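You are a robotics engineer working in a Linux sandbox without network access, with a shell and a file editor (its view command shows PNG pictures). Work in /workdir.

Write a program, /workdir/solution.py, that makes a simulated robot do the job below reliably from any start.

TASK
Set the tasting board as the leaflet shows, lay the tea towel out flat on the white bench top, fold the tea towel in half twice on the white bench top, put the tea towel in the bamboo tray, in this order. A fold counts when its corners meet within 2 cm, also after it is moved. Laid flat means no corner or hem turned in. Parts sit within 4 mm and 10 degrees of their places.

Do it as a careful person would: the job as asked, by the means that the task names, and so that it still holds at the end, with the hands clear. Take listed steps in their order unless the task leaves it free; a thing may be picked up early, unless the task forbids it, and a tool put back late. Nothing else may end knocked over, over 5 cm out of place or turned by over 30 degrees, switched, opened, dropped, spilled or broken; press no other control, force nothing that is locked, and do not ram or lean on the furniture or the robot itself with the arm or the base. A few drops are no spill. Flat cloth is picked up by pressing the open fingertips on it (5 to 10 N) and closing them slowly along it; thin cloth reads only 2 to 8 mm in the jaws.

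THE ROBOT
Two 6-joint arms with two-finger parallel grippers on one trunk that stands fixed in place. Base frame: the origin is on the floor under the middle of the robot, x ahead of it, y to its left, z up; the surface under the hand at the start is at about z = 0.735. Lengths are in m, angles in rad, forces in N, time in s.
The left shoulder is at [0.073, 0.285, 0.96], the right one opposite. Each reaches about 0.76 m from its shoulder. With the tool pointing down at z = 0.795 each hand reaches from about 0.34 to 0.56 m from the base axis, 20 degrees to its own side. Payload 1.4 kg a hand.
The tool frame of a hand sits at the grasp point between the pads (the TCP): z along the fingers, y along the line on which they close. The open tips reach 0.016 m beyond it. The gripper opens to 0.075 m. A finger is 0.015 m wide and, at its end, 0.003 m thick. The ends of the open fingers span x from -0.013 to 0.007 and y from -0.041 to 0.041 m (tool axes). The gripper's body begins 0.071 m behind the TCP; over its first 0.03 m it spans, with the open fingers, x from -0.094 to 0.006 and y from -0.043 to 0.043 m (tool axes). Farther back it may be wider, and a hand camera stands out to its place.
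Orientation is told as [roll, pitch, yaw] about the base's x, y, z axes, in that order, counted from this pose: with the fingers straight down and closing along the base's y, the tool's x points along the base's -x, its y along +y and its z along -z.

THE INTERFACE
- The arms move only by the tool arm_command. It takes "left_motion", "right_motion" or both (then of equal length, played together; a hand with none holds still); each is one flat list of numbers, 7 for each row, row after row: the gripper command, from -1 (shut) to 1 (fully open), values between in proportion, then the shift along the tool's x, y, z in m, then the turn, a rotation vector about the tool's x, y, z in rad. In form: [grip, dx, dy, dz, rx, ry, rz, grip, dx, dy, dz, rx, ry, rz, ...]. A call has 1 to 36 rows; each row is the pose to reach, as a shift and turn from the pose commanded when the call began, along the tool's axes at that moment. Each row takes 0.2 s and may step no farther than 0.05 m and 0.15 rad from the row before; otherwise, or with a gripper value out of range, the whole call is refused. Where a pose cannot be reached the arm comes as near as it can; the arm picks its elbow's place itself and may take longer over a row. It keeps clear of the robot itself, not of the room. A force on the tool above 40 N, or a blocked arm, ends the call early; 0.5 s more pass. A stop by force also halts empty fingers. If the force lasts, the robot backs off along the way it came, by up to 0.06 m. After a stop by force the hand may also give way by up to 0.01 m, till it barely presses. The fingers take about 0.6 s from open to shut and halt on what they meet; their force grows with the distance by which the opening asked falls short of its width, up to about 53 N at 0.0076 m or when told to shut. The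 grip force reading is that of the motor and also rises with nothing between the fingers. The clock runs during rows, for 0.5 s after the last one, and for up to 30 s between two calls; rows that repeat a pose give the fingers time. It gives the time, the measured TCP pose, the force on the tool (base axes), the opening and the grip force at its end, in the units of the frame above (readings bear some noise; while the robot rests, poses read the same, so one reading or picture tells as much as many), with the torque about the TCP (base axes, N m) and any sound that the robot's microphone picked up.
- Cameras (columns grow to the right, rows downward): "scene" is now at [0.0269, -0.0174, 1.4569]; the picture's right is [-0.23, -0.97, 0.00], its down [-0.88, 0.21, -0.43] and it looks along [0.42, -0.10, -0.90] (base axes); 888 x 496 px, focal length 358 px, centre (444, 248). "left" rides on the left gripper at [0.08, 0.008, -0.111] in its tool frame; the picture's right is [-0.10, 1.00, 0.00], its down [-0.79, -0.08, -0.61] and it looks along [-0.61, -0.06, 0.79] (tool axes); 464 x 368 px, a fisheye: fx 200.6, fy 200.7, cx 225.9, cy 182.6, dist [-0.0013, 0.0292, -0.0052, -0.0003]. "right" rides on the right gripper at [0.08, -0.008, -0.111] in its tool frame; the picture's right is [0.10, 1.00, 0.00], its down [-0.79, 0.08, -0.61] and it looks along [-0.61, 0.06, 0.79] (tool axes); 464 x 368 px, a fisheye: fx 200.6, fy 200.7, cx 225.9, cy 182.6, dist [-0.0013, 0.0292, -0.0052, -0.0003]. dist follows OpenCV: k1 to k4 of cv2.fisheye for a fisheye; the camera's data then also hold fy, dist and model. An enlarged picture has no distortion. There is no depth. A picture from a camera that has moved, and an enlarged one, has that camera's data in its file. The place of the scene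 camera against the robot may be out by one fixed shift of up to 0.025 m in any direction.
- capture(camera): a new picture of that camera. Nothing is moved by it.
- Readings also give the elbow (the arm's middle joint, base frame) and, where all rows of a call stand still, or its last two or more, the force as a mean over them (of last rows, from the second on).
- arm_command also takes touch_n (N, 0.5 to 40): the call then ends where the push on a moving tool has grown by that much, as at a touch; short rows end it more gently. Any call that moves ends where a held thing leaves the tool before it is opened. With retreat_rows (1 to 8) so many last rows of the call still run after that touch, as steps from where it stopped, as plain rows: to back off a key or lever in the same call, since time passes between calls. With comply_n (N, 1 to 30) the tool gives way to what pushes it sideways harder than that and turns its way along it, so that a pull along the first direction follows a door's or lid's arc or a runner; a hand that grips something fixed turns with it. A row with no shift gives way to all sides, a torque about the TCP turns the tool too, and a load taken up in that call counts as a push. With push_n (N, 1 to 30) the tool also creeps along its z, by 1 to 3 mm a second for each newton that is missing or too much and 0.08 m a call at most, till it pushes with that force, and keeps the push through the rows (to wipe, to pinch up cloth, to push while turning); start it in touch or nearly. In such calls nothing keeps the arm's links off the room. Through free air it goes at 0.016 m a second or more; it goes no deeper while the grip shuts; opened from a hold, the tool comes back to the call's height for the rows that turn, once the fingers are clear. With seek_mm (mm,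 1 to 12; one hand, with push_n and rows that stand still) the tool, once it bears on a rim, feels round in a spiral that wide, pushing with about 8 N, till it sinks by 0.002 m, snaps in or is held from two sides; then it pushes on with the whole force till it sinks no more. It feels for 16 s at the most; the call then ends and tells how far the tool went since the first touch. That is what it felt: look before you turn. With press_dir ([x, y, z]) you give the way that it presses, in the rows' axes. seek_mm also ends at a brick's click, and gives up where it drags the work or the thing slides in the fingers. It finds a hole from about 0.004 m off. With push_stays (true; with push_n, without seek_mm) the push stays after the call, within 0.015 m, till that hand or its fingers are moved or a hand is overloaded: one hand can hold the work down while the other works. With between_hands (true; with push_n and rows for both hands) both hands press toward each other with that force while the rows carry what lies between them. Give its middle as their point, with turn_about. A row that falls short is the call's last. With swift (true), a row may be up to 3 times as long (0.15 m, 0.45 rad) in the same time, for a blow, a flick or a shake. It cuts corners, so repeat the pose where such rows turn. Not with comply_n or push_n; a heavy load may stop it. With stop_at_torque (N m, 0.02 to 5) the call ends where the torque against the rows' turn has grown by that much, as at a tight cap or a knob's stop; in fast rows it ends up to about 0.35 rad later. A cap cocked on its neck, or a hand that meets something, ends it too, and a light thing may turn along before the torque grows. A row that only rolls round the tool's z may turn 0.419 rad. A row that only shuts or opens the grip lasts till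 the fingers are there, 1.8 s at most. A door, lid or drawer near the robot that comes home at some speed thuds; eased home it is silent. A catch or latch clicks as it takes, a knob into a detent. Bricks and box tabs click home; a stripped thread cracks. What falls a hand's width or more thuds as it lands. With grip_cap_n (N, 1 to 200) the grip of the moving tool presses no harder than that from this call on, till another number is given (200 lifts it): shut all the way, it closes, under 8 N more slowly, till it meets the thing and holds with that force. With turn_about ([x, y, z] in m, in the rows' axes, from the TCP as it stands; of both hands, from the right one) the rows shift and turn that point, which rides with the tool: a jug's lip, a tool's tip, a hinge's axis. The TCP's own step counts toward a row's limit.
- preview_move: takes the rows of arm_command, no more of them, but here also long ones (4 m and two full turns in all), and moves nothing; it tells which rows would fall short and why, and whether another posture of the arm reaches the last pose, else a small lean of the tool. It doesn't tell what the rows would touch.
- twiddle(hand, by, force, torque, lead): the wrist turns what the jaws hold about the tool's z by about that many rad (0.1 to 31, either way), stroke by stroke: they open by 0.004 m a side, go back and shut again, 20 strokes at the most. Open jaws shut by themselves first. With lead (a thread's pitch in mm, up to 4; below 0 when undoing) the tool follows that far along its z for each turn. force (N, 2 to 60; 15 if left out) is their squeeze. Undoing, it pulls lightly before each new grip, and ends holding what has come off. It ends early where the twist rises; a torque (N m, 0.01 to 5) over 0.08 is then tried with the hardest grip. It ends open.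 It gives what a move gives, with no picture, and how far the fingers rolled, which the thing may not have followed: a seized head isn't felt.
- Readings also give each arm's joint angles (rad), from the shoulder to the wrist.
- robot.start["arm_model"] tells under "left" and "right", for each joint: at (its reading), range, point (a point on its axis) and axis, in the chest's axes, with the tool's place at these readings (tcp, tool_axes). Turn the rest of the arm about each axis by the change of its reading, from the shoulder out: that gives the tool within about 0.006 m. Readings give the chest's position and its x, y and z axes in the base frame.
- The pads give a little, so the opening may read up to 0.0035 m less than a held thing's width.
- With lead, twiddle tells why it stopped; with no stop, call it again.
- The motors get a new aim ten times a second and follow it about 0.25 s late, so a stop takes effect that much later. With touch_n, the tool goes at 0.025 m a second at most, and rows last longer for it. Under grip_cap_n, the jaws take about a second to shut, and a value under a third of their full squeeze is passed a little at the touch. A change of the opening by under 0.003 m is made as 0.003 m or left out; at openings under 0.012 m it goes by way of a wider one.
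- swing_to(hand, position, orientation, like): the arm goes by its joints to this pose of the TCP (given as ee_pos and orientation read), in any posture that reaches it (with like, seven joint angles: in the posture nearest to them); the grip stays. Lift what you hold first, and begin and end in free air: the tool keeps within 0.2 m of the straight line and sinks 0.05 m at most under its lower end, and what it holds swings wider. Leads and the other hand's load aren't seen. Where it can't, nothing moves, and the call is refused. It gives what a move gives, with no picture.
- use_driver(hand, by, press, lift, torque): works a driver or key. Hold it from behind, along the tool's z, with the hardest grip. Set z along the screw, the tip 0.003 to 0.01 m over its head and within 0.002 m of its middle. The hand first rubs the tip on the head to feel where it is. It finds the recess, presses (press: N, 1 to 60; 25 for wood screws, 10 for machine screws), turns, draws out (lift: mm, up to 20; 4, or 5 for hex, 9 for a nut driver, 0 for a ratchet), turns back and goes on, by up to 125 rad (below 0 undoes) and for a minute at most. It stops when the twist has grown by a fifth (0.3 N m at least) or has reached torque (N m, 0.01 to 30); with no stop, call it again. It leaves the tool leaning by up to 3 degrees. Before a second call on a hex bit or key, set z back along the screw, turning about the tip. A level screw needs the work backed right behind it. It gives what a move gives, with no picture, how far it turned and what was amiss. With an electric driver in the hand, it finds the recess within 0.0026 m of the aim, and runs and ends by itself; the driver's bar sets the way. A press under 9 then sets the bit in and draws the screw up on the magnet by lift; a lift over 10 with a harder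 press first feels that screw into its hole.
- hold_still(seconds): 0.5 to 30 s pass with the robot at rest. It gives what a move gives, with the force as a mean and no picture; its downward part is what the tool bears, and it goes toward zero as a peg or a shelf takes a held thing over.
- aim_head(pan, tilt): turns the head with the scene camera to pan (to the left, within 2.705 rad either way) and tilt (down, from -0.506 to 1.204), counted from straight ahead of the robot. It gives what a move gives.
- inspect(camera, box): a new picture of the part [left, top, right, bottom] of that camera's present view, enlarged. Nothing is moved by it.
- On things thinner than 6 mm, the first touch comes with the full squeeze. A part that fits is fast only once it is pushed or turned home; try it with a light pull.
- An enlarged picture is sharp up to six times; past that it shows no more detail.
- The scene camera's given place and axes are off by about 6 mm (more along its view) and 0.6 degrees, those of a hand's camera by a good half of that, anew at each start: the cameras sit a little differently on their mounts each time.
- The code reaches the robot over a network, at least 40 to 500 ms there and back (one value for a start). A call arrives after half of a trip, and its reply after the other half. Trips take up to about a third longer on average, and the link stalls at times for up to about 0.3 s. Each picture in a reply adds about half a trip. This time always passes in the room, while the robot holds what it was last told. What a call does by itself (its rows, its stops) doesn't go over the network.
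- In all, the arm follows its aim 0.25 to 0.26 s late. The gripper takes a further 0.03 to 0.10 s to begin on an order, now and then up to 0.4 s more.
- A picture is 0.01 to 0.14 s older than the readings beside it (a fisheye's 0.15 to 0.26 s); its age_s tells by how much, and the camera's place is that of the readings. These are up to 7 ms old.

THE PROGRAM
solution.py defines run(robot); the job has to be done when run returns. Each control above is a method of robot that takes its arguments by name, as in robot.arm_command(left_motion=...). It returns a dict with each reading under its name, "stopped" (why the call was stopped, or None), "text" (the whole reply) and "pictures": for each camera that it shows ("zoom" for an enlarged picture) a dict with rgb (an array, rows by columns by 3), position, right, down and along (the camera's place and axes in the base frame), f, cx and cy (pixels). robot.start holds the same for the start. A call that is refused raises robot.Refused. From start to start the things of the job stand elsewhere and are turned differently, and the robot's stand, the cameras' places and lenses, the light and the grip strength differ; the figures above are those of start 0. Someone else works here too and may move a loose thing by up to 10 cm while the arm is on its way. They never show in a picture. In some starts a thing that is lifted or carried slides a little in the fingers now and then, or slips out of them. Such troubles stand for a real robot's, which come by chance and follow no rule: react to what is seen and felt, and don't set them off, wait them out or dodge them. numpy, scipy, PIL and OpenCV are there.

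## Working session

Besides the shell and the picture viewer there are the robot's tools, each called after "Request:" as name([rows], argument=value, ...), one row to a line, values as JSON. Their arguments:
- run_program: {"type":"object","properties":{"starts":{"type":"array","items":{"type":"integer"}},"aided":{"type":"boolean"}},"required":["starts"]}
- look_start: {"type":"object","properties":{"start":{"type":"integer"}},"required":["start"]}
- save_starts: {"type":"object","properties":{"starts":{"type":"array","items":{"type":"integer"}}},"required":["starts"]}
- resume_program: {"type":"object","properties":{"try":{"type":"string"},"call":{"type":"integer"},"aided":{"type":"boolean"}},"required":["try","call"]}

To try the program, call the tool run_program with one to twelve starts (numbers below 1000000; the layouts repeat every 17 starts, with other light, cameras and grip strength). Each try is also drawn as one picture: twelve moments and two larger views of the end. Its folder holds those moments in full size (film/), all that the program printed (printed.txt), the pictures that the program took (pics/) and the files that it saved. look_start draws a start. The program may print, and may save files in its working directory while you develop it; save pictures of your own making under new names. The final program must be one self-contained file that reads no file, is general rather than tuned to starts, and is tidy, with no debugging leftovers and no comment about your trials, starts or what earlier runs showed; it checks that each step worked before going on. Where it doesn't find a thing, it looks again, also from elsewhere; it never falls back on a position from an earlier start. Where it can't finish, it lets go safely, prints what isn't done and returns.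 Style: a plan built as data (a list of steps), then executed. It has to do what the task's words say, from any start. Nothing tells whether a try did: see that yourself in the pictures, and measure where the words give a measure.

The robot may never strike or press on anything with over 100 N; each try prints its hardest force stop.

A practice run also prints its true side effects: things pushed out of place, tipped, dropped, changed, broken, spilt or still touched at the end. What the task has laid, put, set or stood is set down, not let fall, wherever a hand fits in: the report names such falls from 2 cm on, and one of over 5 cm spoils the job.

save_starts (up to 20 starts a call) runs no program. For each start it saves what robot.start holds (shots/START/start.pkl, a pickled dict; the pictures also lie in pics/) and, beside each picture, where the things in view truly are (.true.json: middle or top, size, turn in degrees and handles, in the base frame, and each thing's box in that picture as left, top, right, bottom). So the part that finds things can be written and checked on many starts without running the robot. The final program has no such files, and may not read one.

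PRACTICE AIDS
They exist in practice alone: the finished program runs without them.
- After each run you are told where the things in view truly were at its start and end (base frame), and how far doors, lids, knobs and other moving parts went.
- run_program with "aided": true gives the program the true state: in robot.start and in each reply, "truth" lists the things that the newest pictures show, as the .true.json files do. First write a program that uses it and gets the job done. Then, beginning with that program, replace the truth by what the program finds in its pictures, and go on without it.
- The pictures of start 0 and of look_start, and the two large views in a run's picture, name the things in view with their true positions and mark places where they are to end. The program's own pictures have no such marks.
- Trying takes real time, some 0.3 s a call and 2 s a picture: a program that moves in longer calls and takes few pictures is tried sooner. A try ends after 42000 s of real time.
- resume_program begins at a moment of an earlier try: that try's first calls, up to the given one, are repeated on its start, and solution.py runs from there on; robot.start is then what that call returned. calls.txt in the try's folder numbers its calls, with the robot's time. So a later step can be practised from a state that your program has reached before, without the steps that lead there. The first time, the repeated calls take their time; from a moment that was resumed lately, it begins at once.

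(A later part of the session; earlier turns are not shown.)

```bash
cd /workdir; cat dev/hook.py; cat dev/build.py; cat dev/lib.py; cat src/c_view.py
```

```text
import time as _time, pickle as _pickle, traceback as _tb
np.set_printoptions(precision=3,suppress=True,linewidth=200)
_log=open('dbg.txt','w'); _S=dict(n=0,rig=None,t0=_time.time(),views=[])
def _towel():
    t=[x for x in _S.get('truth') or [] if x['name']=='tea towel' and 'own_corners' in x]; return t[0] if t else None
def dbg(*a):
    if a and isinstance(a[0],str) and a[0]=='TRUE':
        t=_towel(); r=_S['rig']
        if not t: return
        C=np.array(t['own_corners']); _S.setdefault('marks',[]).append(dict(n=_S['n'],tag=a[1],C=C,open=t.get('lies_open'),top=t['top_z'],tools={h:tuple(r.pose(h)) for h in SIDES},w={h:r.width(h) for h in SIDES}))
        a=a+(t.get('lies_open'),t['top_z'],(C*1000).round().astype(int).tolist(),*[(h[0],(tips_of(r.pose(h))*1000).round().astype(int).tolist(),round(r.width(h)*1000,1)) for h in SIDES if r.pose(h).p[0]>0.1])
    r=_S['rig']; t=r.state.get('clock',0) if r else 0
    print(f"{_S['n']:4d} {t:6.1f}",*[np.round(x,4) if isinstance(x,(float,np.ndarray,np.floating)) else x for x in a],file=_log,flush=True)
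_call=Rig.call
def _c(self,tool,**k):
    _S['rig']=self; r=_call(self,tool,**k); _S['n']+=1
    if _S['n']==1: _S['t0']=_time.time()
    if tool=='arm_command':
        _S.setdefault('calls',[]).append(dict(n=_S['n'],k=k,aim={h:tuple(self.aim[h]) for h in SIDES},st={a:b for a,b in r.items() if a not in('pictures','truth')}))
        if r['stopped'] or 'out of reach' in r['text']: dbg('STOP',(r['stopped'] or '')[:80],*[(h[0],self.pose(h).p.round(3).tolist(),r[h+'_contact_force']) for h in SIDES],'gap %.3f'%arms_gap({h:self.reading(h) for h in SIDES},hand_balls(0.03)))
    if r.get('truth') is not None: _S['truth']=r['truth']
    return r
Rig.call=_c
_view=Rig.view
def _v(self,camera,picture,white=None):
    v=_view(self,camera,picture,white)
    _S['views'].append(dict(n=_S['n'],cam=camera,pic={k:(cv2.imencode('.png',x)[1] if k=='rgb' else x) for k,x in picture.items()},white=v.white,pose=tuple(v.pose),truth=_S.get('truth'),tools={h:tuple(self.pose(h)) for h in SIDES},state={k:x for k,x in self.state.items() if k not in('pictures','text','truth','arm_model')}))
    return v
Rig.view=_v
_print=print
def print(*a,**k):
    if 'file' not in k:
        dbg('PRINT',*a)
        if str(a[0]).startswith('lay the towel out flat:'): return
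    _print(*a,**k)
_run=run
def run(robot):
    try: globals().get('main',_run)(robot)
    except Exception:
        dbg(_tb.format_exc()); _print(_tb.format_exc()[-600:])
    finally:
        _pickle.dump(_S['views'],open('views.pkl','wb')); _pickle.dump(_S.get('marks',[]),open('marks.pkl','wb')); _pickle.dump(_S.get('calls',[]),open('calls.pkl','wb')); _print('real',int(_time.time()-_S['t0']),'clock',_S['rig'].state.get('clock'),'calls',_S['n'])
"""build.py [final | extra.py ...]: joins src/ into solution.py"""
import sys,glob,re
src='\n\n'.join(open(f).read() for f in sorted(glob.glob('/workdir/src/*.py')))
if sys.argv[1:]==['final']:
    src=re.sub(r'(?m)^ *(else:\n *)?dbg\(.*\n(?= *\S|\n)',lambda m:'',src) if False else src
    src=re.sub(r'(?m)^( *)else:\n\1    dbg\(.*\n(?!\1    )','',src)
    src=re.sub(r'(?m)^ *dbg\(.*\n','',src)
else:
    src+='\n\n'+open('/workdir/dev/hook.py').read()+''.join('\n\n'+open(f).read() for f in sys.argv[1:])
compile(src,'solution.py','exec')
open('/workdir/solution.py','w').write(src); print(len(src.splitlines()),'lines')

import ast as _ast, collections as _c
_t=_ast.parse(''.join(open(f).read()+'\n' for f in sorted(__import__('glob').glob('/workdir/src/*.py'))))
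_n=[x.name for x in _t.body if isinstance(x,(_ast.FunctionDef,_ast.ClassDef))]+[t.id for x in _t.body if isinstance(x,_ast.Assign) for T in x.targets for t in _ast.walk(T) if isinstance(t,_ast.Name)]
_d=[k for k,v in _c.Counter(_n).items() if v>1]
assert not _d,('DUPLICATE NAMES',_d)
import glob as _g
def dbg(*a): print('   #',*[np.round(x,4) if isinstance(x,(float,np.ndarray,np.floating)) else x for x in a])
for _f in sorted(_g.glob('/workdir/src/*.py')):
    exec(compile(open(_f).read(),_f,'exec'))
import pickle,sys,glob
sys.path.insert(0,'/workdir')
from mont import mont
np.set_printoptions(precision=4,suppress=True,linewidth=170)
def bgr(v): return np.clip(v.rgb[...,::-1]*200,0,255).astype(np.uint8).copy()
def dots(im,uv,c=(0,0,255),r=1):
    for p in np.asarray(uv).reshape(-1,2):
        if np.all(np.abs(p)<5000): cv2.circle(im,(int(round(p[0]*16)),int(round(p[1]*16))),int(r*16),c,-1,cv2.LINE_AA,4)
    return im
def tr(e,name): return [t for t in e['truth'] if t['name']==name and 'centre' in t]
def views(run):
    V=pickle.load(open(glob.glob(f'/workdir/runs/{run}')[0]+'/views.pkl','rb')); return {e['n']:e for e in V}
def view_of(e):
    p=dict(e['pic']); p['rgb']=cv2.imdecode(p['rgb'],-1); v=View(p,e['white']); v.pose=Pose(*e['pose']); return v
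# ---------------------------------------------------------------- pictures

class View:
    """A picture with its camera's data and white-balanced colour measures."""

    def __init__(self, picture, white=None, shift=(0, 0, 0)):
        self.rgb = np.asarray(picture["rgb"], np.float32)
        axes = np.array([picture["right"], picture["down"], picture["along"]], float).T
        self.pose = Pose(np.array(picture["position"], float) + axes @ shift, Rotation.from_matrix(axes).as_matrix())
        self.focal = np.array([picture["f"], picture.get("fy", picture["f"])])
        self.centre = np.array([picture["cx"], picture["cy"]]) - 0.5
        self.dist = picture.get("dist") if picture.get("model") == "fisheye" else None
        self.size = np.array(self.rgb.shape[1::-1])
        self.white = self.bench_colour() if white is None else white
        self.rgb /= self.white
        r, g, b = np.moveaxis(self.rgb, -1, 0)
        total = r + g + b + 0.08
        self.light = total / 3
        self.warm = (r - b) / total
        self.red = np.minimum(1.25 * (r + b) - 2.5 * g, 1.5 * (r - g)) / total
        self.green = (g - r) / total
        self.glaze = np.maximum(self.green, 0)
        off_hue = cv2.blur(g - b, (3, 3))
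        self.teal = (g - r - np.maximum(3 * off_hue, -off_hue)) / total

    def bench_colour(self):
        """The colour of the bright, nearly grey part of the picture."""
        px = cv2.blur(self.rgb, (3, 3))[::3, ::3].reshape(-1, 3)
        top, low = px.max(1), px.min(1)
        px = px[(low > 0.74 * top) & (top > 90) & (top < 250)]
        if len(px) < 50:
            return np.full(3, 200.0, np.float32)
        total = px.sum(1)
        level = np.percentile(total, 70)
        bright = px[total >= np.percentile(total, 40)]
        return (np.median(bright / bright.sum(1, keepdims=True), 0) * level).astype(np.float32)

    def project(self, points):
        c = (np.asarray(points, float) - self.pose.p) @ self.pose.R
        if self.dist is None:
            return self.centre + self.focal * c[..., :2] / np.maximum(c[..., 2:], 1e-3)
        r = np.maximum(norm(c[..., :2]), 1e-9)
        return self.centre + self.focal * c[..., :2] * (self.bend(np.arctan2(r, c[..., 2])) / r)[..., None]

    def bend(self, t):
        return t * (1 + sum(k * t ** (2 * i + 2) for i, k in enumerate(self.dist)))

    def rays(self, pixels):
        xy = (np.asarray(pixels, float) - self.centre) / self.focal
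        if self.dist is not None:
            r = np.maximum(norm(xy), 1e-9)
            t = r
            for _ in range(6):
                t = t - (self.bend(t) - r) * 0.9
            return lifted(xy * (np.sin(t) / r)[..., None], np.cos(t)) @ self.pose.R.T
        return unit(lifted(xy, 1.0)) @ self.pose.R.T

    def on_level(self, pixels, z):
        d = self.rays(pixels)
        return self.pose.p + d * ((z - self.pose.p[2]) / np.minimum(d[..., 2:], -1e-3))

    def shows(self, pixels, margin=2):
        inside = np.all((pixels >= margin) & (pixels <= self.size - 1 - margin), -1)
        if self.dist is not None:
            inside &= norm((pixels - self.centre) / self.focal) < 1.08
        return inside

    def covered(self, clouds, margin):
        """A mask of the picture's part that convex clouds of points take up, grown by a margin in pixels."""
        mask = np.zeros(self.light.shape, np.uint8)
        for cloud in clouds:
            uv = np.clip(self.project(cloud), -2000, 2000)
            cv2.fillConvexPoly(mask, cv2.convexHull(np.round(uv).astype(np.int32)), 1)
        return grown(mask, margin)

    def box_round(self, points):
        uv = self.project(points)
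        low = np.clip(uv.min(0), 0, self.size - 12)
        return floats([*low, *np.clip(uv.max(0), low + 10, self.size)])


def sample(image, pixels):
    """Bilinear values of an image at an array of pixel places."""
    uv = np.asarray(pixels, np.float32)
    flat = uv if uv.ndim == 3 else uv.reshape(1, -1, 2)
    values = cv2.remap(np.asarray(image, np.float32), flat, None, cv2.INTER_LINEAR, borderMode=cv2.BORDER_REPLICATE)
    return values.reshape(uv.shape[:-1] + image.shape[2:])


class Chart:
    """A square grid on a level plane, onto which pictures are drawn as seen from above."""

    def __init__(self, middle, half, cell, z=BENCH_Z):
        self.cell, self.z = cell, z
        self.origin = np.asarray(middle[:2], float) - half
        steps = np.arange(int(2 * half / cell) + 1)
        self.shape = (len(steps), len(steps))
        self.points = lifted(self.place(np.stack(np.meshgrid(steps, steps), -1)), z)

    def place(self, cells):
        return self.origin + self.cell * np.asarray(cells, float)

    def cells(self, points):
        return (np.asarray(points, float)[..., :2] - self.origin) / self.cell

    def draw(self, view, image):
        uv = view.project(self.points)
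        values = sample(image, uv)
        values[~view.shows(uv, 0)] = 0
        return values

    def read(self, image, points):
        return sample(image, self.cells(points))


def blobs(mask, least):
    """The connected parts of a mask with at least so many cells, the largest first."""
    count, labels, stats, _ = cv2.connectedComponentsWithStats(mask.astype(np.uint8), connectivity=4)
    order = sorted(range(1, count), key=lambda k: -stats[k, 4])
    return [labels == k for k in order if stats[k, 4] >= least]


def outline(mask):
    contours = cv2.findContours(mask.astype(np.uint8), cv2.RETR_EXTERNAL, cv2.CHAIN_APPROX_NONE)[0]
    return max(contours, key=cv2.contourArea)[:, 0].astype(float)


def disc(radius):
    return cv2.getStructuringElement(cv2.MORPH_ELLIPSE, (2 * int(radius) + 1,) * 2)


def opened(mask, radius):
    return cv2.morphologyEx(mask.astype(np.uint8), cv2.MORPH_OPEN, disc(radius)) > 0


def closed(mask, radius):
    return cv2.morphologyEx(mask.astype(np.uint8), cv2.MORPH_CLOSE, disc(radius)) > 0


def grown(mask, radius):
    return cv2.dilate(mask.astype(np.uint8), disc(radius)) > 0


def find_slab(chart, evidence, half, yaws, band=0.02):
    """The best level pose for a rectangle with evidence for it inside and against it all round, and its score."""
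    reach = int((norm(half) + band) / chart.cell) + 1
    steps = np.arange(-reach, reach + 1) * chart.cell
    grid = np.stack(np.meshgrid(steps, steps), -1)
    found = []
    for yaw in yaws:
        beyond = (np.abs(grid @ rot(UP * yaw)[:2, :2]) - half).max(-1)
        inside, around = beyond <= 0, (beyond > 0) & (beyond <= band)
        weights = inside / inside.sum() - around / max(around.sum(), 1)
        score = cv2.filter2D(evidence.astype(np.float32), -1, weights, borderType=cv2.BORDER_CONSTANT)
        _, best, _, cell = cv2.minMaxLoc(score)
        found.append((upright(at(chart.place(cell), chart.z), yaw), best / 2))
    return max(found, key=lambda f: f[1])


def round_spots(chart, mask, inner, outer, least):
    """The places where a mask fills a circle of the inner radius and leaves a band beyond the outer one free."""
    reach = int(outer / chart.cell) + 5
    steps = np.arange(-reach, reach + 1) * chart.cell
    radius = np.hypot(*np.meshgrid(steps, steps))
    inside, around = radius <= inner, (radius >= outer) & (radius <= steps[-1])
    score = cv2.filter2D(mask.astype(np.float32), -1, inside / inside.sum() - around / around.sum())
    score = cv2.GaussianBlur(score, (0, 0), 0.003 / chart.cell)
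    spots = []
    while score.max() > least and len(spots) < 30:
        cell = cv2.minMaxLoc(score)[3]
        spots.append(chart.place(cell))
        cv2.circle(score, cell, int(1.5 * outer / chart.cell), 0, -1)
    return spots


# A stretch of a thing's edges, in its own axes: points, their tangents, directions from inside to
# outside, the picture measure that falls across the edge, and the least fall that counts.
Edge = namedtuple("Edge", "points along outward measure fall")
Fit = namedtuple("Fit", "pose share")


def ring(radius, z, measure, fall, middle=(0.0, 0.0), count=48):
    angles = np.arange(count) * 2 * np.pi / count
    out = lifted(heading(angles), 0.0)
    return Edge(at(middle, z) + radius * out, np.cross(UP, out), out, measure, fall)


def silhouette(eye, cloud, measure, fall, count=64):
    """The outline of a convex cloud of points as seen from eye."""
    sight = unit(cloud.mean(0) - eye)
    side = unit(np.cross(sight, [0.0, 1.0, 0.001]))
    out = heading(np.arange(count) * 2 * np.pi / count) @ np.array([side, np.cross(sight, side)])
    rays = (cloud - eye) / ((cloud - eye) @ sight)[:, None]
    return Edge(cloud[(rays @ out.T).argmax(0)], np.cross(sight, out), out, measure, fall)


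def part_of(edge, keep):
    return Edge(edge.points[keep], edge.along[keep], edge.outward[keep], edge.measure, edge.fall)


def find_edge(view, pose, edge, reach, hidden):
    """Looks across an edge for its place in the picture: (points, pixel normals, pixels, number in view)."""
    points = pose(edge.points)
    uv = view.project(points)
    tangent = view.project(points + 1e-4 * edge.along @ pose.R.T) - uv
    normal = unit(tangent[:, ::-1] * [1, -1])
    outward = view.project(points + 1e-4 * edge.outward @ pose.R.T) - uv
    normal *= np.where(np.sum(normal * outward, 1) < 0, -1, 1)[:, None]
    scale = view.focal[0] / norm(pose.p - view.pose.p)
    span = max(reach * scale, 2.0)
    pace = max(0.5, span / 24)
    blur = max(0.8, span / 10, 0.00016 * scale) / pace
    pad = int(3 * blur) + 1
    offsets = np.arange(-int(span / pace) - pad, int(span / pace) + pad + 1) * pace
    lines = uv[:, None] + offsets[None, :, None] * normal[:, None]
    image = getattr(view, edge.measure.lstrip("-")) * (-1 if edge.measure[0] == "-" else 1)
    profile = sum(sample(image, lines + side * unit(tangent)[:, None]) for side in (-1.2, 0, 1.2)) / 3
    fall = -ndimage.gaussian_filter1d(profile, blur, axis=1, order=1) * blur * 2.5
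    usable = view.shows(lines)
    if hidden is not None:
        usable &= sample(hidden, lines) < 0.01
    usable = ndimage.minimum_filter1d(usable, 2 * pad - 1, axis=1)
    peak = (fall >= np.roll(fall, 1, 1)) & (fall > np.roll(fall, -1, 1)) & usable & (np.abs(offsets) <= span)
    score = np.where(peak & (fall > edge.fall), fall * (1 - 0.5 * (offsets / span) ** 2), 0)
    rows = np.flatnonzero(score.max(1) > 0)
    k = score.argmax(1)[rows]
    before, best, after = fall[rows, k - 1], fall[rows, k], fall[rows, k + 1]
    offset = offsets[k] + pace * 0.5 * (before - after) / np.minimum(before - 2 * best + after, -1e-9)
    in_view = usable[:, len(offsets) // 2].sum()
    return edge.points[rows], normal[rows], uv[rows] + offset[:, None] * normal[rows], in_view


def fit_pose(views, edges_of, guess, slack, reaches, hidden=None, near=0.0005):
    """Moves a thing's pose till its edges lie on those in the pictures.

    slack: how far the guess may be out (shift along, then turn about the base's axes).
    reaches: how far to look for the edges in each round. share: the part of them that came near."""
    slack = np.maximum(np.asarray(slack, float), 1e-7)
    hidden = hidden or [None] * len(views)
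    x, share = np.zeros(6), 0.0

    def moved(x):
        return Pose(guess.p + x[:3], rot(x[3:]) @ guess.R)

    for reach in reaches:
        pose = moved(x)
        found = [(view, *find_edge(view, pose, edge, reach, mask))
                 for view, mask in zip(views, hidden) for edge in edges_of(pose.inverse()(view.pose.p), reach)]
        if sum(len(f[1]) for f in found) < 10:
            return Fit(pose, 0.0)

        def misses(x):
            pose = moved(x)
            return np.concatenate([np.sum((view.project(pose(points)) - pixels) * normals, 1)
                                   * norm(pose(points) - view.pose.p) / view.focal[0]
                                   for view, points, normals, pixels, _ in found])

        noise = max(0.00012, reach / 12)
        for width in (4, 2, 1, 1):
            miss = misses(x)
            slope = np.stack([(misses(x + 1e-5 * e) - miss) / 1e-5 for e in np.eye(6)], 1)
            weight = 0.2 / (1 + (miss / (2 * width * noise)) ** 2) ** 2 / noise ** 2
            x = x - np.linalg.solve(slope.T @ (slope * weight[:, None]) + np.diag(slack ** -2),
                                    slope.T @ (weight * miss) + x / slack ** 2)
        close = max(near, 0.7 * norm(guess.p - views[0].pose.p) / views[0].focal[0])
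        share = np.sum(np.abs(misses(x)) < close) / max(sum(f[4] for f in found), 20)
    return Fit(moved(x), min(share, 1.0))
```

```bash
cd /workdir/dev; cat rr.py; python3 rr.py ../runs/037_start* 2>&1 | cut -c1-420 | head -80
```

```text
import pickle,sys,glob,re,numpy as np
def rounds(run):
    M=pickle.load(open(run+'/marks.pkl','rb')); L=open(run+'/dbg.txt').read().splitlines()
    lays=[(int(l.split()[0]),l.split()[3],l.split()[4]) for l in L if ' LAY ' in l]
    out=[]
    for i,(n,act,ins) in enumerate(lays):
        n1=lays[i+1][0] if i+1<len(lays) else 10**6
        before=[m for m in M if m['tag']=='look' and m['n']<=n][-1]
        ms=[m for m in M if n<m['n']<=n1]; after=next((m for m in ms if m['tag']=='look'),None)
        if after: ms=[m for m in ms if m['n']<=after['n']]
        g={}
        for m in ms: g.setdefault(m['tag'],m)
        err=[l.split(':',1)[1].strip()[:30] for l in L if ' PRINT lay the' in l and n<int(l.split()[0])<=(after['n'] if after else n1)]
        out.append(dict(n=n,act=act,ins=ins,before=before,after=after,g=g,err=err))
    return out
def tips(t):
    p,R=t; return p+R@[0.0065*np.clip(-4*R[2,0],-1,1),0,0.016]
if __name__=='__main__':
  for run in sys.argv[1:]:
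    print('==',run)
    for r in rounds('/workdir/runs/'+run):
        g=r['g']; s=''
        if 'pressed' in g:
            m=g['pressed']; ids=[]
            for h in('left','right'):
                p,R=m['tools'][h]; t=tips((p,R)); w=m['w'][h]; F=[t+R[:,1]*w/2,t-R[:,1]*w/2]
                d=np.array([[np.linalg.norm((f-c)[:2]) for c in m['C']] for f in F]).min(0); k=d.argmin(); ids.append(k)
                s+=f" {h[0]}:c{k}@{d[k]*1e3:3.0f} ln{np.arccos(-R[2,2]):.1f}"
            s+=' adj' if (ids[0]-ids[1])%2 else ' dia' if ids[0]!=ids[1] else ' same'
        if 'shut' in g: s+=' w %.1f %.1f'%tuple(g['shut']['w'][h]*1e3 for h in('left','right'))
        if 'hung' in g: m=g['hung']; s+=' ap %.0f'%(1e3*np.linalg.norm(tips(m['tools']['left'])-tips(m['tools']['right'])))
        print(f"{r['n']:5d} {r['act'][:4]}{'H' if r['ins']!='0.011' else ' '} {r['before']['open']}->{r['after']['open'] if r['after'] else None}",s,*r['err'])
== ../runs/037_start204
  329 lay_  0.32->0.63  l:c3@  3 ln0.8 r:c2@ 19 ln0.0 adj w 3.1 2.2 ap 185
  371 lay_  0.63->0.54  l:c0@ 15 ln0.0 r:c1@ 66 ln0.0 adj w 2.0 3.1 ap 202
  410 lay_  0.54->0.43  l:c3@ 17 ln0.8 r:c2@ 28 ln0.7 adj w 1.7 6.2 ap 222 the left hand's way is out of 
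  467 lay_  0.43->0.47  l:c0@ 18 ln0.6 r:c1@ 35 ln0.1 adj w 2.0 2.2 ap 284
  512 lay_  0.47->0.41  l:c0@ 25 ln0.2 r:c1@ 20 ln0.7 adj w 3.9 2.5 ap 171
  551 lay_  0.41->0.4  l:c0@ 24 ln0.1 r:c2@ 51 ln0.0 dia w 3.1 4.2 ap 266
  593 lay_  0.4->0.36  l:c0@ 12 ln0.4 r:c2@ 36 ln0.5 dia w 2.5 4.2 ap 244
  645 lay_  0.36->0.4  l:c0@ 16 ln0.4 r:c2@ 74 ln0.5 dia w 2.2 6.4 ap 231
  684 lay_  0.4->0.51  l:c0@ 16 ln0.4 r:c1@ 22 ln0.0 adj w 4.2 2.5 ap 188
  723 lay_  0.51->0.5  l:c0@ 20 ln0.0 r:c1@  7 ln0.0 adj w 3.1 2.5 ap 194
  762 lay_  0.5->0.29  l:c0@ 28 ln0.1 r:c3@ 44 ln0.0 adj w 3.9 4.5 ap 217 the right hand's way is out of
  809 lay_  0.29->0.37  l:c0@ 26 ln0.0 r:c3@ 23 ln0.0 adj w 3.1 7.0 ap 220
  852 lay_  0.37->0.88  l:c0@ 20 ln0.0 r:c1@ 16 ln0.6 adj w 2.8 2.5 ap 218
  892 turnH 0.88->0.75  l:c3@ 22 ln0.1 r:c2@ 26 ln0.1 adj w 2.2 2.0 ap 281
  927 lay_  0.75->0.73  l:c3@ 34 ln0.6 r:c2@ 41 ln0.0 adj w 3.4 3.1 ap 238
  966 lay_  0.73->0.94  l:c0@ 17 ln0.0 r:c1@ 11 ln0.0 adj w 2.5 2.5 ap 222
 1005 lay_  0.94->0.94  l:c3@ 20 ln0.5 r:c2@  5 ln0.5 adj w 2.5 0.0 the fingers don't hold the tow
 1049 lay_  0.94->0.95  l:c3@ 21 ln0.5 r:c0@ 16 ln0.5 adj w 2.5 2.2 ap 215
 1089 turnH 0.95->0.95  l:c3@ 24 ln0.0 r:c0@ 29 ln0.2 adj w 2.2 0.0 the fingers don't hold the tow
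 1124 turnH 0.95->0.93  l:c3@ 21 ln0.2 r:c0@ 29 ln0.0 adj w 2.5 0.0 the fingers don't hold the tow
 1159 turnH 0.93->0.93  l:c3@ 19 ln0.0 r:c0@ 40 ln0.2 adj w 2.5 0.0 the fingers don't hold the tow
 1194 turnH 0.93->0.92  l:c3@ 15 ln0.2 r:c0@ 36 ln0.0 adj w 2.5 0.0 the fingers don't hold the tow
 1229 turnH 0.92->None  l:c3@ 34 ln0.2 r:c0@ 41 ln0.3 adj w 3.1 0.0 the fingers don't hold the tow
== ../runs/037_start205
  344 lay_H 0.33->0.35  l:c0@704 ln0.0 r:c2@ 41 ln0.0 dia
  361 lay_  0.35->0.37  l:c0@ 35 ln0.8 r:c2@ 42 ln0.0 dia w 0.0 4.0 the fingers don't hold the tow
  423 lay_  0.37->0.4  l:c2@ 13 ln0.8 r:c0@ 24 ln0.7 dia w 2.0 4.8 ap 233
  466 lay_  0.4->0.83  l:c3@ 14 ln0.8 r:c0@ 48 ln0.3 adj w 2.4 2.4 ap 201
  507 turnH 0.83->0.66  l:c3@ 52 ln0.1 r:c0@ 63 ln0.2 adj w 3.2 1.6 ap 303
  543 lay_H 0.66->0.94  l:c2@ 31 ln0.0 r:c1@ 23 ln0.1 adj w 2.4 2.4 ap 306
  586 turnH 0.94->0.74  l:c2@ 58 ln0.1 r:c1@ 42 ln0.1 adj w 2.4 2.4 ap 287
  621 lay_H 0.74->0.96  l:c3@ 33 ln0.1 r:c0@ 22 ln0.1 adj w 2.8 2.0 ap 284
  660 turnH 0.96->0.84  l:c3@ 38 ln0.0 r:c0@ 33 ln0.0 adj w 2.4 4.0 ap 290
  695 lay_H 0.84->0.97  l:c2@ 37 ln0.4 r:c1@ 20 ln0.0 adj w 2.4 2.4 ap 273
  740 turnH 0.97->0.87  l:c2@ 37 ln0.3 r:c1@ 12 ln0.0 adj w 2.4 2.8 ap 258
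  775 lay_H 0.87->0.98  l:c3@ 32 ln0.0 r:c0@ 26 ln0.1 adj w 2.4 2.0 ap 299
  815 turnH 0.98->0.84  l:c3@ 33 ln0.0 r:c0@ 28 ln0.1 adj w 2.4 2.4 ap 295
  850 lay_H 0.84->0.99  l:c2@ 35 ln0.3 r:c1@ 26 ln0.0 adj w 2.4 2.4 ap 290
 1036 lay_  0.51->0.5  l:c1@ 24 ln0.4 r:c3@ 24 ln0.4 dia w 3.6 2.4 ap 232
 1076 lay_  0.5->0.49  l:c1@119 ln0.2 r:c3@104 ln0.5 dia w 2.4 2.0 ap 238
 1115 lay_  0.49->0.52  l:c0@  4 ln0.4 r:c2@ 16 ln0.0 dia w 3.2 2.4 ap 226
 1154 lay_  0.52->0.53  l:c0@102 ln0.5 r:c3@ 78 ln0.0 adj w 3.2 4.4 ap 245
 1194 lay_  0.53->0.47  l:c1@ 86 ln0.5 r:c3@ 75 ln0.4 dia w 2.4 3.2 ap 222
 1233 lay_  0.47->0.4  l:c1@ 11 ln0.0 r:c3@ 33 ln0.5 dia w 4.4 3.6 ap 232
 1277 lay_  0.4->0.47  l:c1@ 91 ln0.5 r:c2@ 37 ln0.5 adj w 3.2 3.2 ap 216
 1316 lay_  0.47->0.56  l:c0@ 84 ln0.6 r:c3@ 60 ln0.5 adj w 2.8 2.8 ap 214
 1355 lay_  0.56->0.5  l:c0@ 32 ln0.0 r:c2@ 16 ln0.0 dia w 2.0 2.0 ap 237
 1394 lay_  0.5->0.57  l:c0@ 57 ln0.2 r:c3@ 35 ln0.7 adj w 4.4 4.0 ap 240
 1458 lay_  0.57->0.57  l:c0@ 13 ln0.0 r:c2@ 14 ln0.0 dia w 2.4 0.0 the fingers don't hold the tow
 1493 lay_  0.57->0.95  l:c1@ 28 ln0.0 r:c2@ 17 ln0.0 adj w 2.4 2.4 ap 203
 1532 turnH 0.95->0.82  l:c1@ 17 ln0.0 r:c2@ 16 ln0.0 adj w 2.4 2.4 ap 288
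 1568 lay_H 0.82->0.95  l:c0@ 39 ln0.3 r:c3@ 25 ln0.0 adj w 2.4 2.0 ap 282
 1608 turnH 0.95->0.81  l:c0@ 44 ln0.1 r:c3@ 24 ln0.1 adj w 2.0 2.0 ap 295
== ../runs/037_start206
  301 lay_  0.31->0.49  l:c0@ 30 ln0.8 r:c2@ 22 ln0.4 dia w 4.0 2.6 ap 234
  343 lay_  0.49->0.7  l:c1@ 14 ln0.0 r:c2@ 33 ln0.5 adj w 2.6 4.0 ap 212 stopped in row 2 (right hand):
  389 lay_  0.7->0.48  l:c0@ 16 ln0.8 r:c3@ 49 ln0.8 adj w 2.0 2.6 ap 148
  428 lay_  0.48->0.69  l:c0@ 30 ln0.4 r:c1@ 12 ln0.8 adj w 2.0 2.6 ap 159
  479 lay_  0.69->0.75  l:c0@ 77 ln0.0 r:c2@ 15 ln0.4 dia w 4.3 2.3 ap 226
  518 lay_  0.75->0.58  l:c0@ 54 ln0.6 r:c2@ 14 ln0.4 dia w 2.6 2.0 ap 270
  558 lay_  0.58->0.67  l:c1@ 23 ln0.8 r:c2@ 24 ln0.4 adj w 2.3 2.3 ap 166
  603 lay_  0.67->0.64  l:c1@ 17 ln0.0 r:c2@ 25 ln0.0 adj w 3.3 2.6 ap 169
  643 lay_  0.64->0.77  l:c2@ 14 ln0.6 r:c3@ 15 ln0.4 adj w 2.3 2.6 ap 193
  683 lay_  0.77->0.79  l:c2@ 12 ln0.0 r:c3@ 10 ln0.0 adj w 3.0 2.6 ap 197
  722 lay_  0.79->0.86  l:c2@ 14 ln0.0 r:c3@ 13 ln0.0 adj w 3.0 2.6 ap 208
  761 turnH 0.86->0.76  l:c2@ 46 ln0.0 r:c3@ 22 ln0.4 adj w 2.3 2.3 ap 242
  799 lay_H 0.76->0.75  l:c1@ 20 ln0.4 r:c0@ 27 ln0.2 adj w 0.0 2.3 the fingers don't hold the tow
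  834 lay_  0.75->0.75  l:c2@ 52 ln0.5 r:c3@ 35 ln0.5 adj w 2.3 3.0 ap 227
  873 lay_  0.75->0.75  l:c2@ 31 ln0.5 r:c3@ 51 ln0.4 adj w 3.3 3.0 ap 227
  912 lay_  0.75->0.87  l:c1@ 11 ln0.1 r:c0@ 18 ln0.0 adj w 2.3 2.0 ap 187
  951 turnH 0.87->0.73  l:c1@ 27 ln0.4 r:c0@ 56 ln0.1 adj w 2.0 4.3 ap 247
  986 lay_H 0.73->0.96  l:c2@ 22 ln0.0 r:c3@ 28 ln0.0 adj w 2.3 2.3 ap 289
 1026 turnH 0.96->0.95  l:c2@ 31 ln0.2 r:c3@ 26 ln0.0 adj w 0.0 2.3 the fingers don't hold the tow
 1061 turnH 0.95->0.95  l:c2@ 40 ln0.5 r:c3@ 25 ln0.6 adj w 0.0 1.7 the fingers don't hold the tow
 1096 turnH 0.95->0.93  l:c2@ 38 ln0.0 r:c3@ 35 ln0.5 adj w 0.0 2.0 the fingers don't hold the tow
 1131 turnH 0.93->0.94  l:c2@ 40 ln0.0 r:c3@ 27 ln0.4 adj w 0.0 2.3 the fingers don't hold the tow
 1166 turnH 0.94->0.94  l:c2@ 39 ln0.6 r:c3@ 20 ln0.6 adj w 0.0 2.6 the fingers don't hold the tow
 1210 turnH 0.94->None  l:c2@ 40 ln0.1 r:c3@ 24 ln0.1 adj w 0.0 2.3 the fingers don't hold the tow
== ../runs/037_start207
```

```bash
cd /workdir/runs; awk '$1>=1089 && $1<=1160' 037_start204/dbg.txt | cut -c1-230 | grep -v PREVIEW | head -50; echo; awk '$1>=1026 && $1<=1096' 037_start206/dbg.txt | cut -c1-230 | grep -v PREVIEW | head -44
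```

```text
1089 1422.1 TRUE look 0.95 0.753 [[275, -223, 736], [555, -191, 753], [555, 75, 739], [274, 57, 738]]
1089 1422.1 GAPS lay_out 6/4 13/12 7/5 8/3 0/0 0/0 0/0 0/0 0.9878
1089 1422.1 LAY turn_over 0.024
1093 1434.0 cloth seen left [-3.539 -0.681  2.215] [-0.001 -0.018 -0.83 ] 0.92
1095 1435.3 cloth seen right [8.945 0.309 0.412] [-0.004 -0.04   0.501] 0.7895
1099 1439.4 cloth seen left [1.827 1.718 0.381] [-0.    -0.    -0.027] 0.9318
1099 1439.4 hover left [-1.523 -1.524  6.689]
1102 1442.8 cloth seen left [-2.624 -0.608 -0.038] [ 0.003 -0.038 -0.893] 0.9535
1102 1442.8 pressed left 5.2115 [-1.693  0.359  0.039] [1.8, -1.8, 7.2]
1105 1445.9 cloth seen right [-0.7   -1.798  0.144] [ 0.003 -0.058  0.988] 0.7925
1105 1445.9 hover right [0.003 1.851 7.013]
1108 1449.3 cloth seen right [-0.411 -1.048 -0.001] [ 0.001  0.003 -0.025] 0.8113
1108 1449.3 pressed right -0.2127 [0.91  2.9   0.001] [-1.2, 0.1, 9.6]
1108 1449.3 TRUE pressed 0.95 0.753 [[275, -222, 736], [555, -191, 753], [555, 75, 739], [273, 59, 736]] ('l', [313, 46, 736], 41.7) ('r', [324, -215, 736], 41.4)
1110 1453.6 TRUE shut 0.92 0.753 [[264, -219, 736], [544, -195, 753], [549, 73, 739], [294, 60, 736]] ('l', [326, 51, 736], 2.2) ('r', [335, -214, 735], 0.0)
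1111 1454.6 PRINT lay the towel out flat: the fingers don't hold the towel
1113 1456.9 TRUE opened 0.95 0.753 [[263, -218, 736], [544, -195, 753], [549, 73, 739], [273, 61, 738]] ('l', [325, 52, 749], 36.4) ('r', [335, -213, 750], 36.1)
1121 1470.8 survey [ 0.425 -0.417  0.751] -80.4421 ['teapot', 'lid', 'cup 1', 'cup 2', 'cup 3']
1123 1470.8 survey [ 0.425 -0.417  0.751] -80.4353 ['teapot', 'lid', 'cup 1', 'cup 2', 'cup 3']
1124 1470.8 TRUE look 0.95 0.753 [[263, -218, 736], [544, -195, 753], [549, 73, 739], [273, 61, 738]]
1124 1470.8 GAPS None 6/5 14/11 7/6 11/4 0/0 1/0 0/0 1/0 0.9873
1124 1470.8 LAY turn_over 0.024
1128 1483.2 cloth seen left [ 0.623 -4.822  2.164] [-0.008  0.047  0.867] 0.9167
1130 1484.5 cloth seen right [3.075 1.985 0.791] [ 0.     0.039 -1.171] 0.8077
1134 1488.7 cloth seen left [0.563 1.45  0.015] [-0.004  0.031  0.458] 0.907
1134 1488.7 hover left [-1.609 -0.005  7.466]
1137 1491.5 cloth seen left [-0.8    3.724 -0.029] [-0.001 -0.024 -0.453] 0.7442
1137 1491.5 pressed left 0.9343 [-1.663 -2.642 -0.07 ] [-0.3, 0.0, 8.3]
1140 1494.7 cloth seen right [-1.057 -0.794  0.3  ] [ 0.002  0.011 -0.22 ] 0.8868
1140 1494.7 hover right [-0.234  0.763  7.601]
1143 1497.5 cloth seen right [ 0.033 -1.631  0.002] [ 0.002 -0.001  0.056] 0.8269
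1143 1497.5 pressed right -0.8005 [-0.865  2.495 -0.002] [-1.2, 0.0, 10.6]
1143 1497.5 TRUE pressed 0.95 0.753 [[263, -218, 736], [544, -195, 753], [549, 73, 739], [272, 64, 736]] ('l', [308, 49, 736], 43.4) ('r', [313, -213, 736], 42.8)
1145 1501.9 TRUE shut 0.88 0.753 [[253, -214, 736], [531, -186, 753], [521, 81, 739], [301, 66, 736]] ('l', [319, 51, 736], 2.5) ('r', [325, -212, 734], 0.0)
1146 1503.0 PRINT lay the towel out flat: the fingers don't hold the towel
1148 1504.8 TRUE opened 0.93 0.754 [[248, -210, 736], [529, -186, 753], [525, 83, 739], [268, 72, 736]] ('l', [319, 51, 751], 35.6) ('r', [324, -213, 749], 36.1)
1156 1518.3 survey [ 0.425 -0.417  0.751] -80.4353 ['teapot', 'lid', 'cup 1', 'cup 2', 'cup 3']
1158 1518.3 survey [ 0.425 -0.417  0.751] -80.4398 ['teapot', 'lid', 'cup 1', 'cup 2', 'cup 3']
1159 1518.3 TRUE look 0.93 0.754 [[248, -210, 736], [529, -186, 753], [525, 83, 739], [268, 72, 736]]
1159 1518.3 GAPS None 10/7 14/11 6/6 28/3 0/0 0/0 0/0 7/0 0.9663
1159 1518.3 LAY turn_over 0.024

1026 1517.7 TRUE look 0.96 0.753 [[604, -167, 736], [607, 109, 736], [331, 143, 737], [319, -148, 736]]
1026 1517.7 GAPS lay_out 7/5 6/4 24/18 1/2 0/0 2/0 0/0 0/0 0.9943
1026 1517.7 LAY turn_over 0.024
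1030 1531.3 cloth seen left [ 1.604 -3.644  0.256] [0.005 0.009 0.255] 0.8036
1032 1532.9 cloth seen right [-7.528 -1.687 -0.609] [ 0.    -0.038  1.48 ] 0.9388
1036 1537.5 cloth seen left [-0.13   2.462 -0.243] [ 0.004 -0.004  0.083] 0.8364
1036 1537.5 hover left [-0.091 -2.671  7.446]
1039 1540.8 cloth seen left [-2.449  0.007  0.012] [ 0.012 -0.011 -0.063] 1.0
1039 1540.8 pressed left 1.354 [ 2.566 -1.872 -0.011] [0.6, -0.5, 9.5]
1042 1544.3 cloth seen right [ 1.205 -1.275 -0.891] [-0.001 -0.024  0.553] 1.0
1042 1544.3 hover right [-1.168  1.81   8.811]
1045 1547.6 cloth seen right [ 1.26  -3.182 -0.054] [-0.003 -0.04   1.066] 0.9767
1045 1547.6 pressed right -4.2106 [-2.82   5.245  0.057] [-1.9, -0.9, 12.4]
1045 1547.6 TRUE pressed 0.97 0.753 [[604, -167, 736], [607, 109, 736], [329, 141, 737], [316, -151, 736]] ('l', [378, 125, 736], 42.9) ('r', [357, -136, 736], 42.9)
1047 1552.3 TRUE shut 0.92 0.753 [[596, -165, 736], [593, 114, 736], [317, 137, 736], [338, -151, 736]] ('l', [389, 124, 735], 0.0) ('r', [369, -138, 736], 2.3)
1048 1553.4 PRINT lay the towel out flat: the fingers don't hold the towel
1050 1556.1 TRUE opened 0.95 0.753 [[597, -165, 736], [593, 114, 736], [316, 136, 736], [312, -152, 736]] ('l', [390, 124, 749], 36.0) ('r', [368, -139, 751], 36.3)
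1058 1570.5 survey [ 0.579 -0.36   0.751] -93.6637 ['teapot', 'lid', 'cup 1', 'cup 2', 'cup 3']
1060 1570.5 survey [ 0.579 -0.36   0.751] -93.6562 ['teapot', 'lid', 'cup 1', 'cup 2', 'cup 3']
1061 1570.5 TRUE look 0.95 0.753 [[597, -165, 736], [593, 114, 736], [316, 136, 736], [312, -152, 736]]
1061 1570.5 GAPS None 11/5 4/4 26/17 0/2 0/0 2/0 0/0 9/0 0.9781
1061 1570.5 LAY turn_over 0.024
1065 1584.2 cloth seen left [ 3.184 -2.416  0.695] [ 0.    -0.046 -0.488] 0.8088
1067 1585.7 cloth seen right [-1.046 -2.318  1.763] [ 0.027  0.115 -1.022] 0.7188
1071 1590.4 cloth seen left [ 0.197  2.951 -0.471] [-0.003 -0.062 -0.579] 0.791
1071 1590.4 hover left [ 0.922 -2.848  9.103]
1074 1593.7 cloth seen left [-1.383  0.692  0.022] [-0.002 -0.035 -0.362] 0.9231
1074 1593.7 pressed left 1.0966 [ 2.122 -2.926  0.076] [0.0, 0.1, 8.8]
1077 1597.2 cloth seen right [ 0.723 -4.294 -0.579] [ 0.015  0.097 -0.545] 0.7593
1077 1597.2 hover right [-0.525  3.999  8.169]
1080 1600.5 cloth seen right [-1.183  2.736  0.064] [ 0.004  0.016 -0.073] 0.7955
1080 1600.5 pressed right 4.7314 [-2.939 -1.84  -0.065] [1.2, -0.6, 6.5]
1080 1600.5 TRUE pressed 0.96 0.753 [[597, -165, 736], [593, 114, 736], [314, 134, 736], [310, -152, 736]] ('l', [374, 123, 736], 42.9) ('r', [356, -147, 736], 43.2)
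1082 1605.1 TRUE shut 0.92 0.753 [[591, -162, 736], [583, 116, 736], [305, 134, 736], [337, -155, 736]] ('l', [387, 121, 735], 0.0) ('r', [367, -146, 736], 1.7)
1083 1606.2 PRINT lay the towel out flat: the fingers don't hold the towel
1085 1608.8 TRUE opened 0.95 0.753 [[591, -162, 736], [583, 116, 736], [304, 133, 736], [309, -154, 736]] ('l', [387, 120, 750], 36.0) ('r', [368, -144, 753], 35.6)
1093 1623.0 survey [ 0.579 -0.36   0.751] -93.657 ['teapot', 'lid', 'cup 1', 'cup 2', 'cup 3']
1095 1623.0 survey [ 0.579 -0.36   0.751] -93.6644 ['teapot', 'lid', 'cup 1', 'cup 2', 'cup 3']
1096 1623.0 TRUE look 0.95 0.753 [[591, -162, 736], [583, 116, 736], [304, 133, 736], [309, -154, 736]]
1096 1623.0 GAPS None 12/5 4/4 26/17 1/2 0/0 2/0 0/0 8/0 0.9759
1096 1623.0 LAY turn_over 0.024
```

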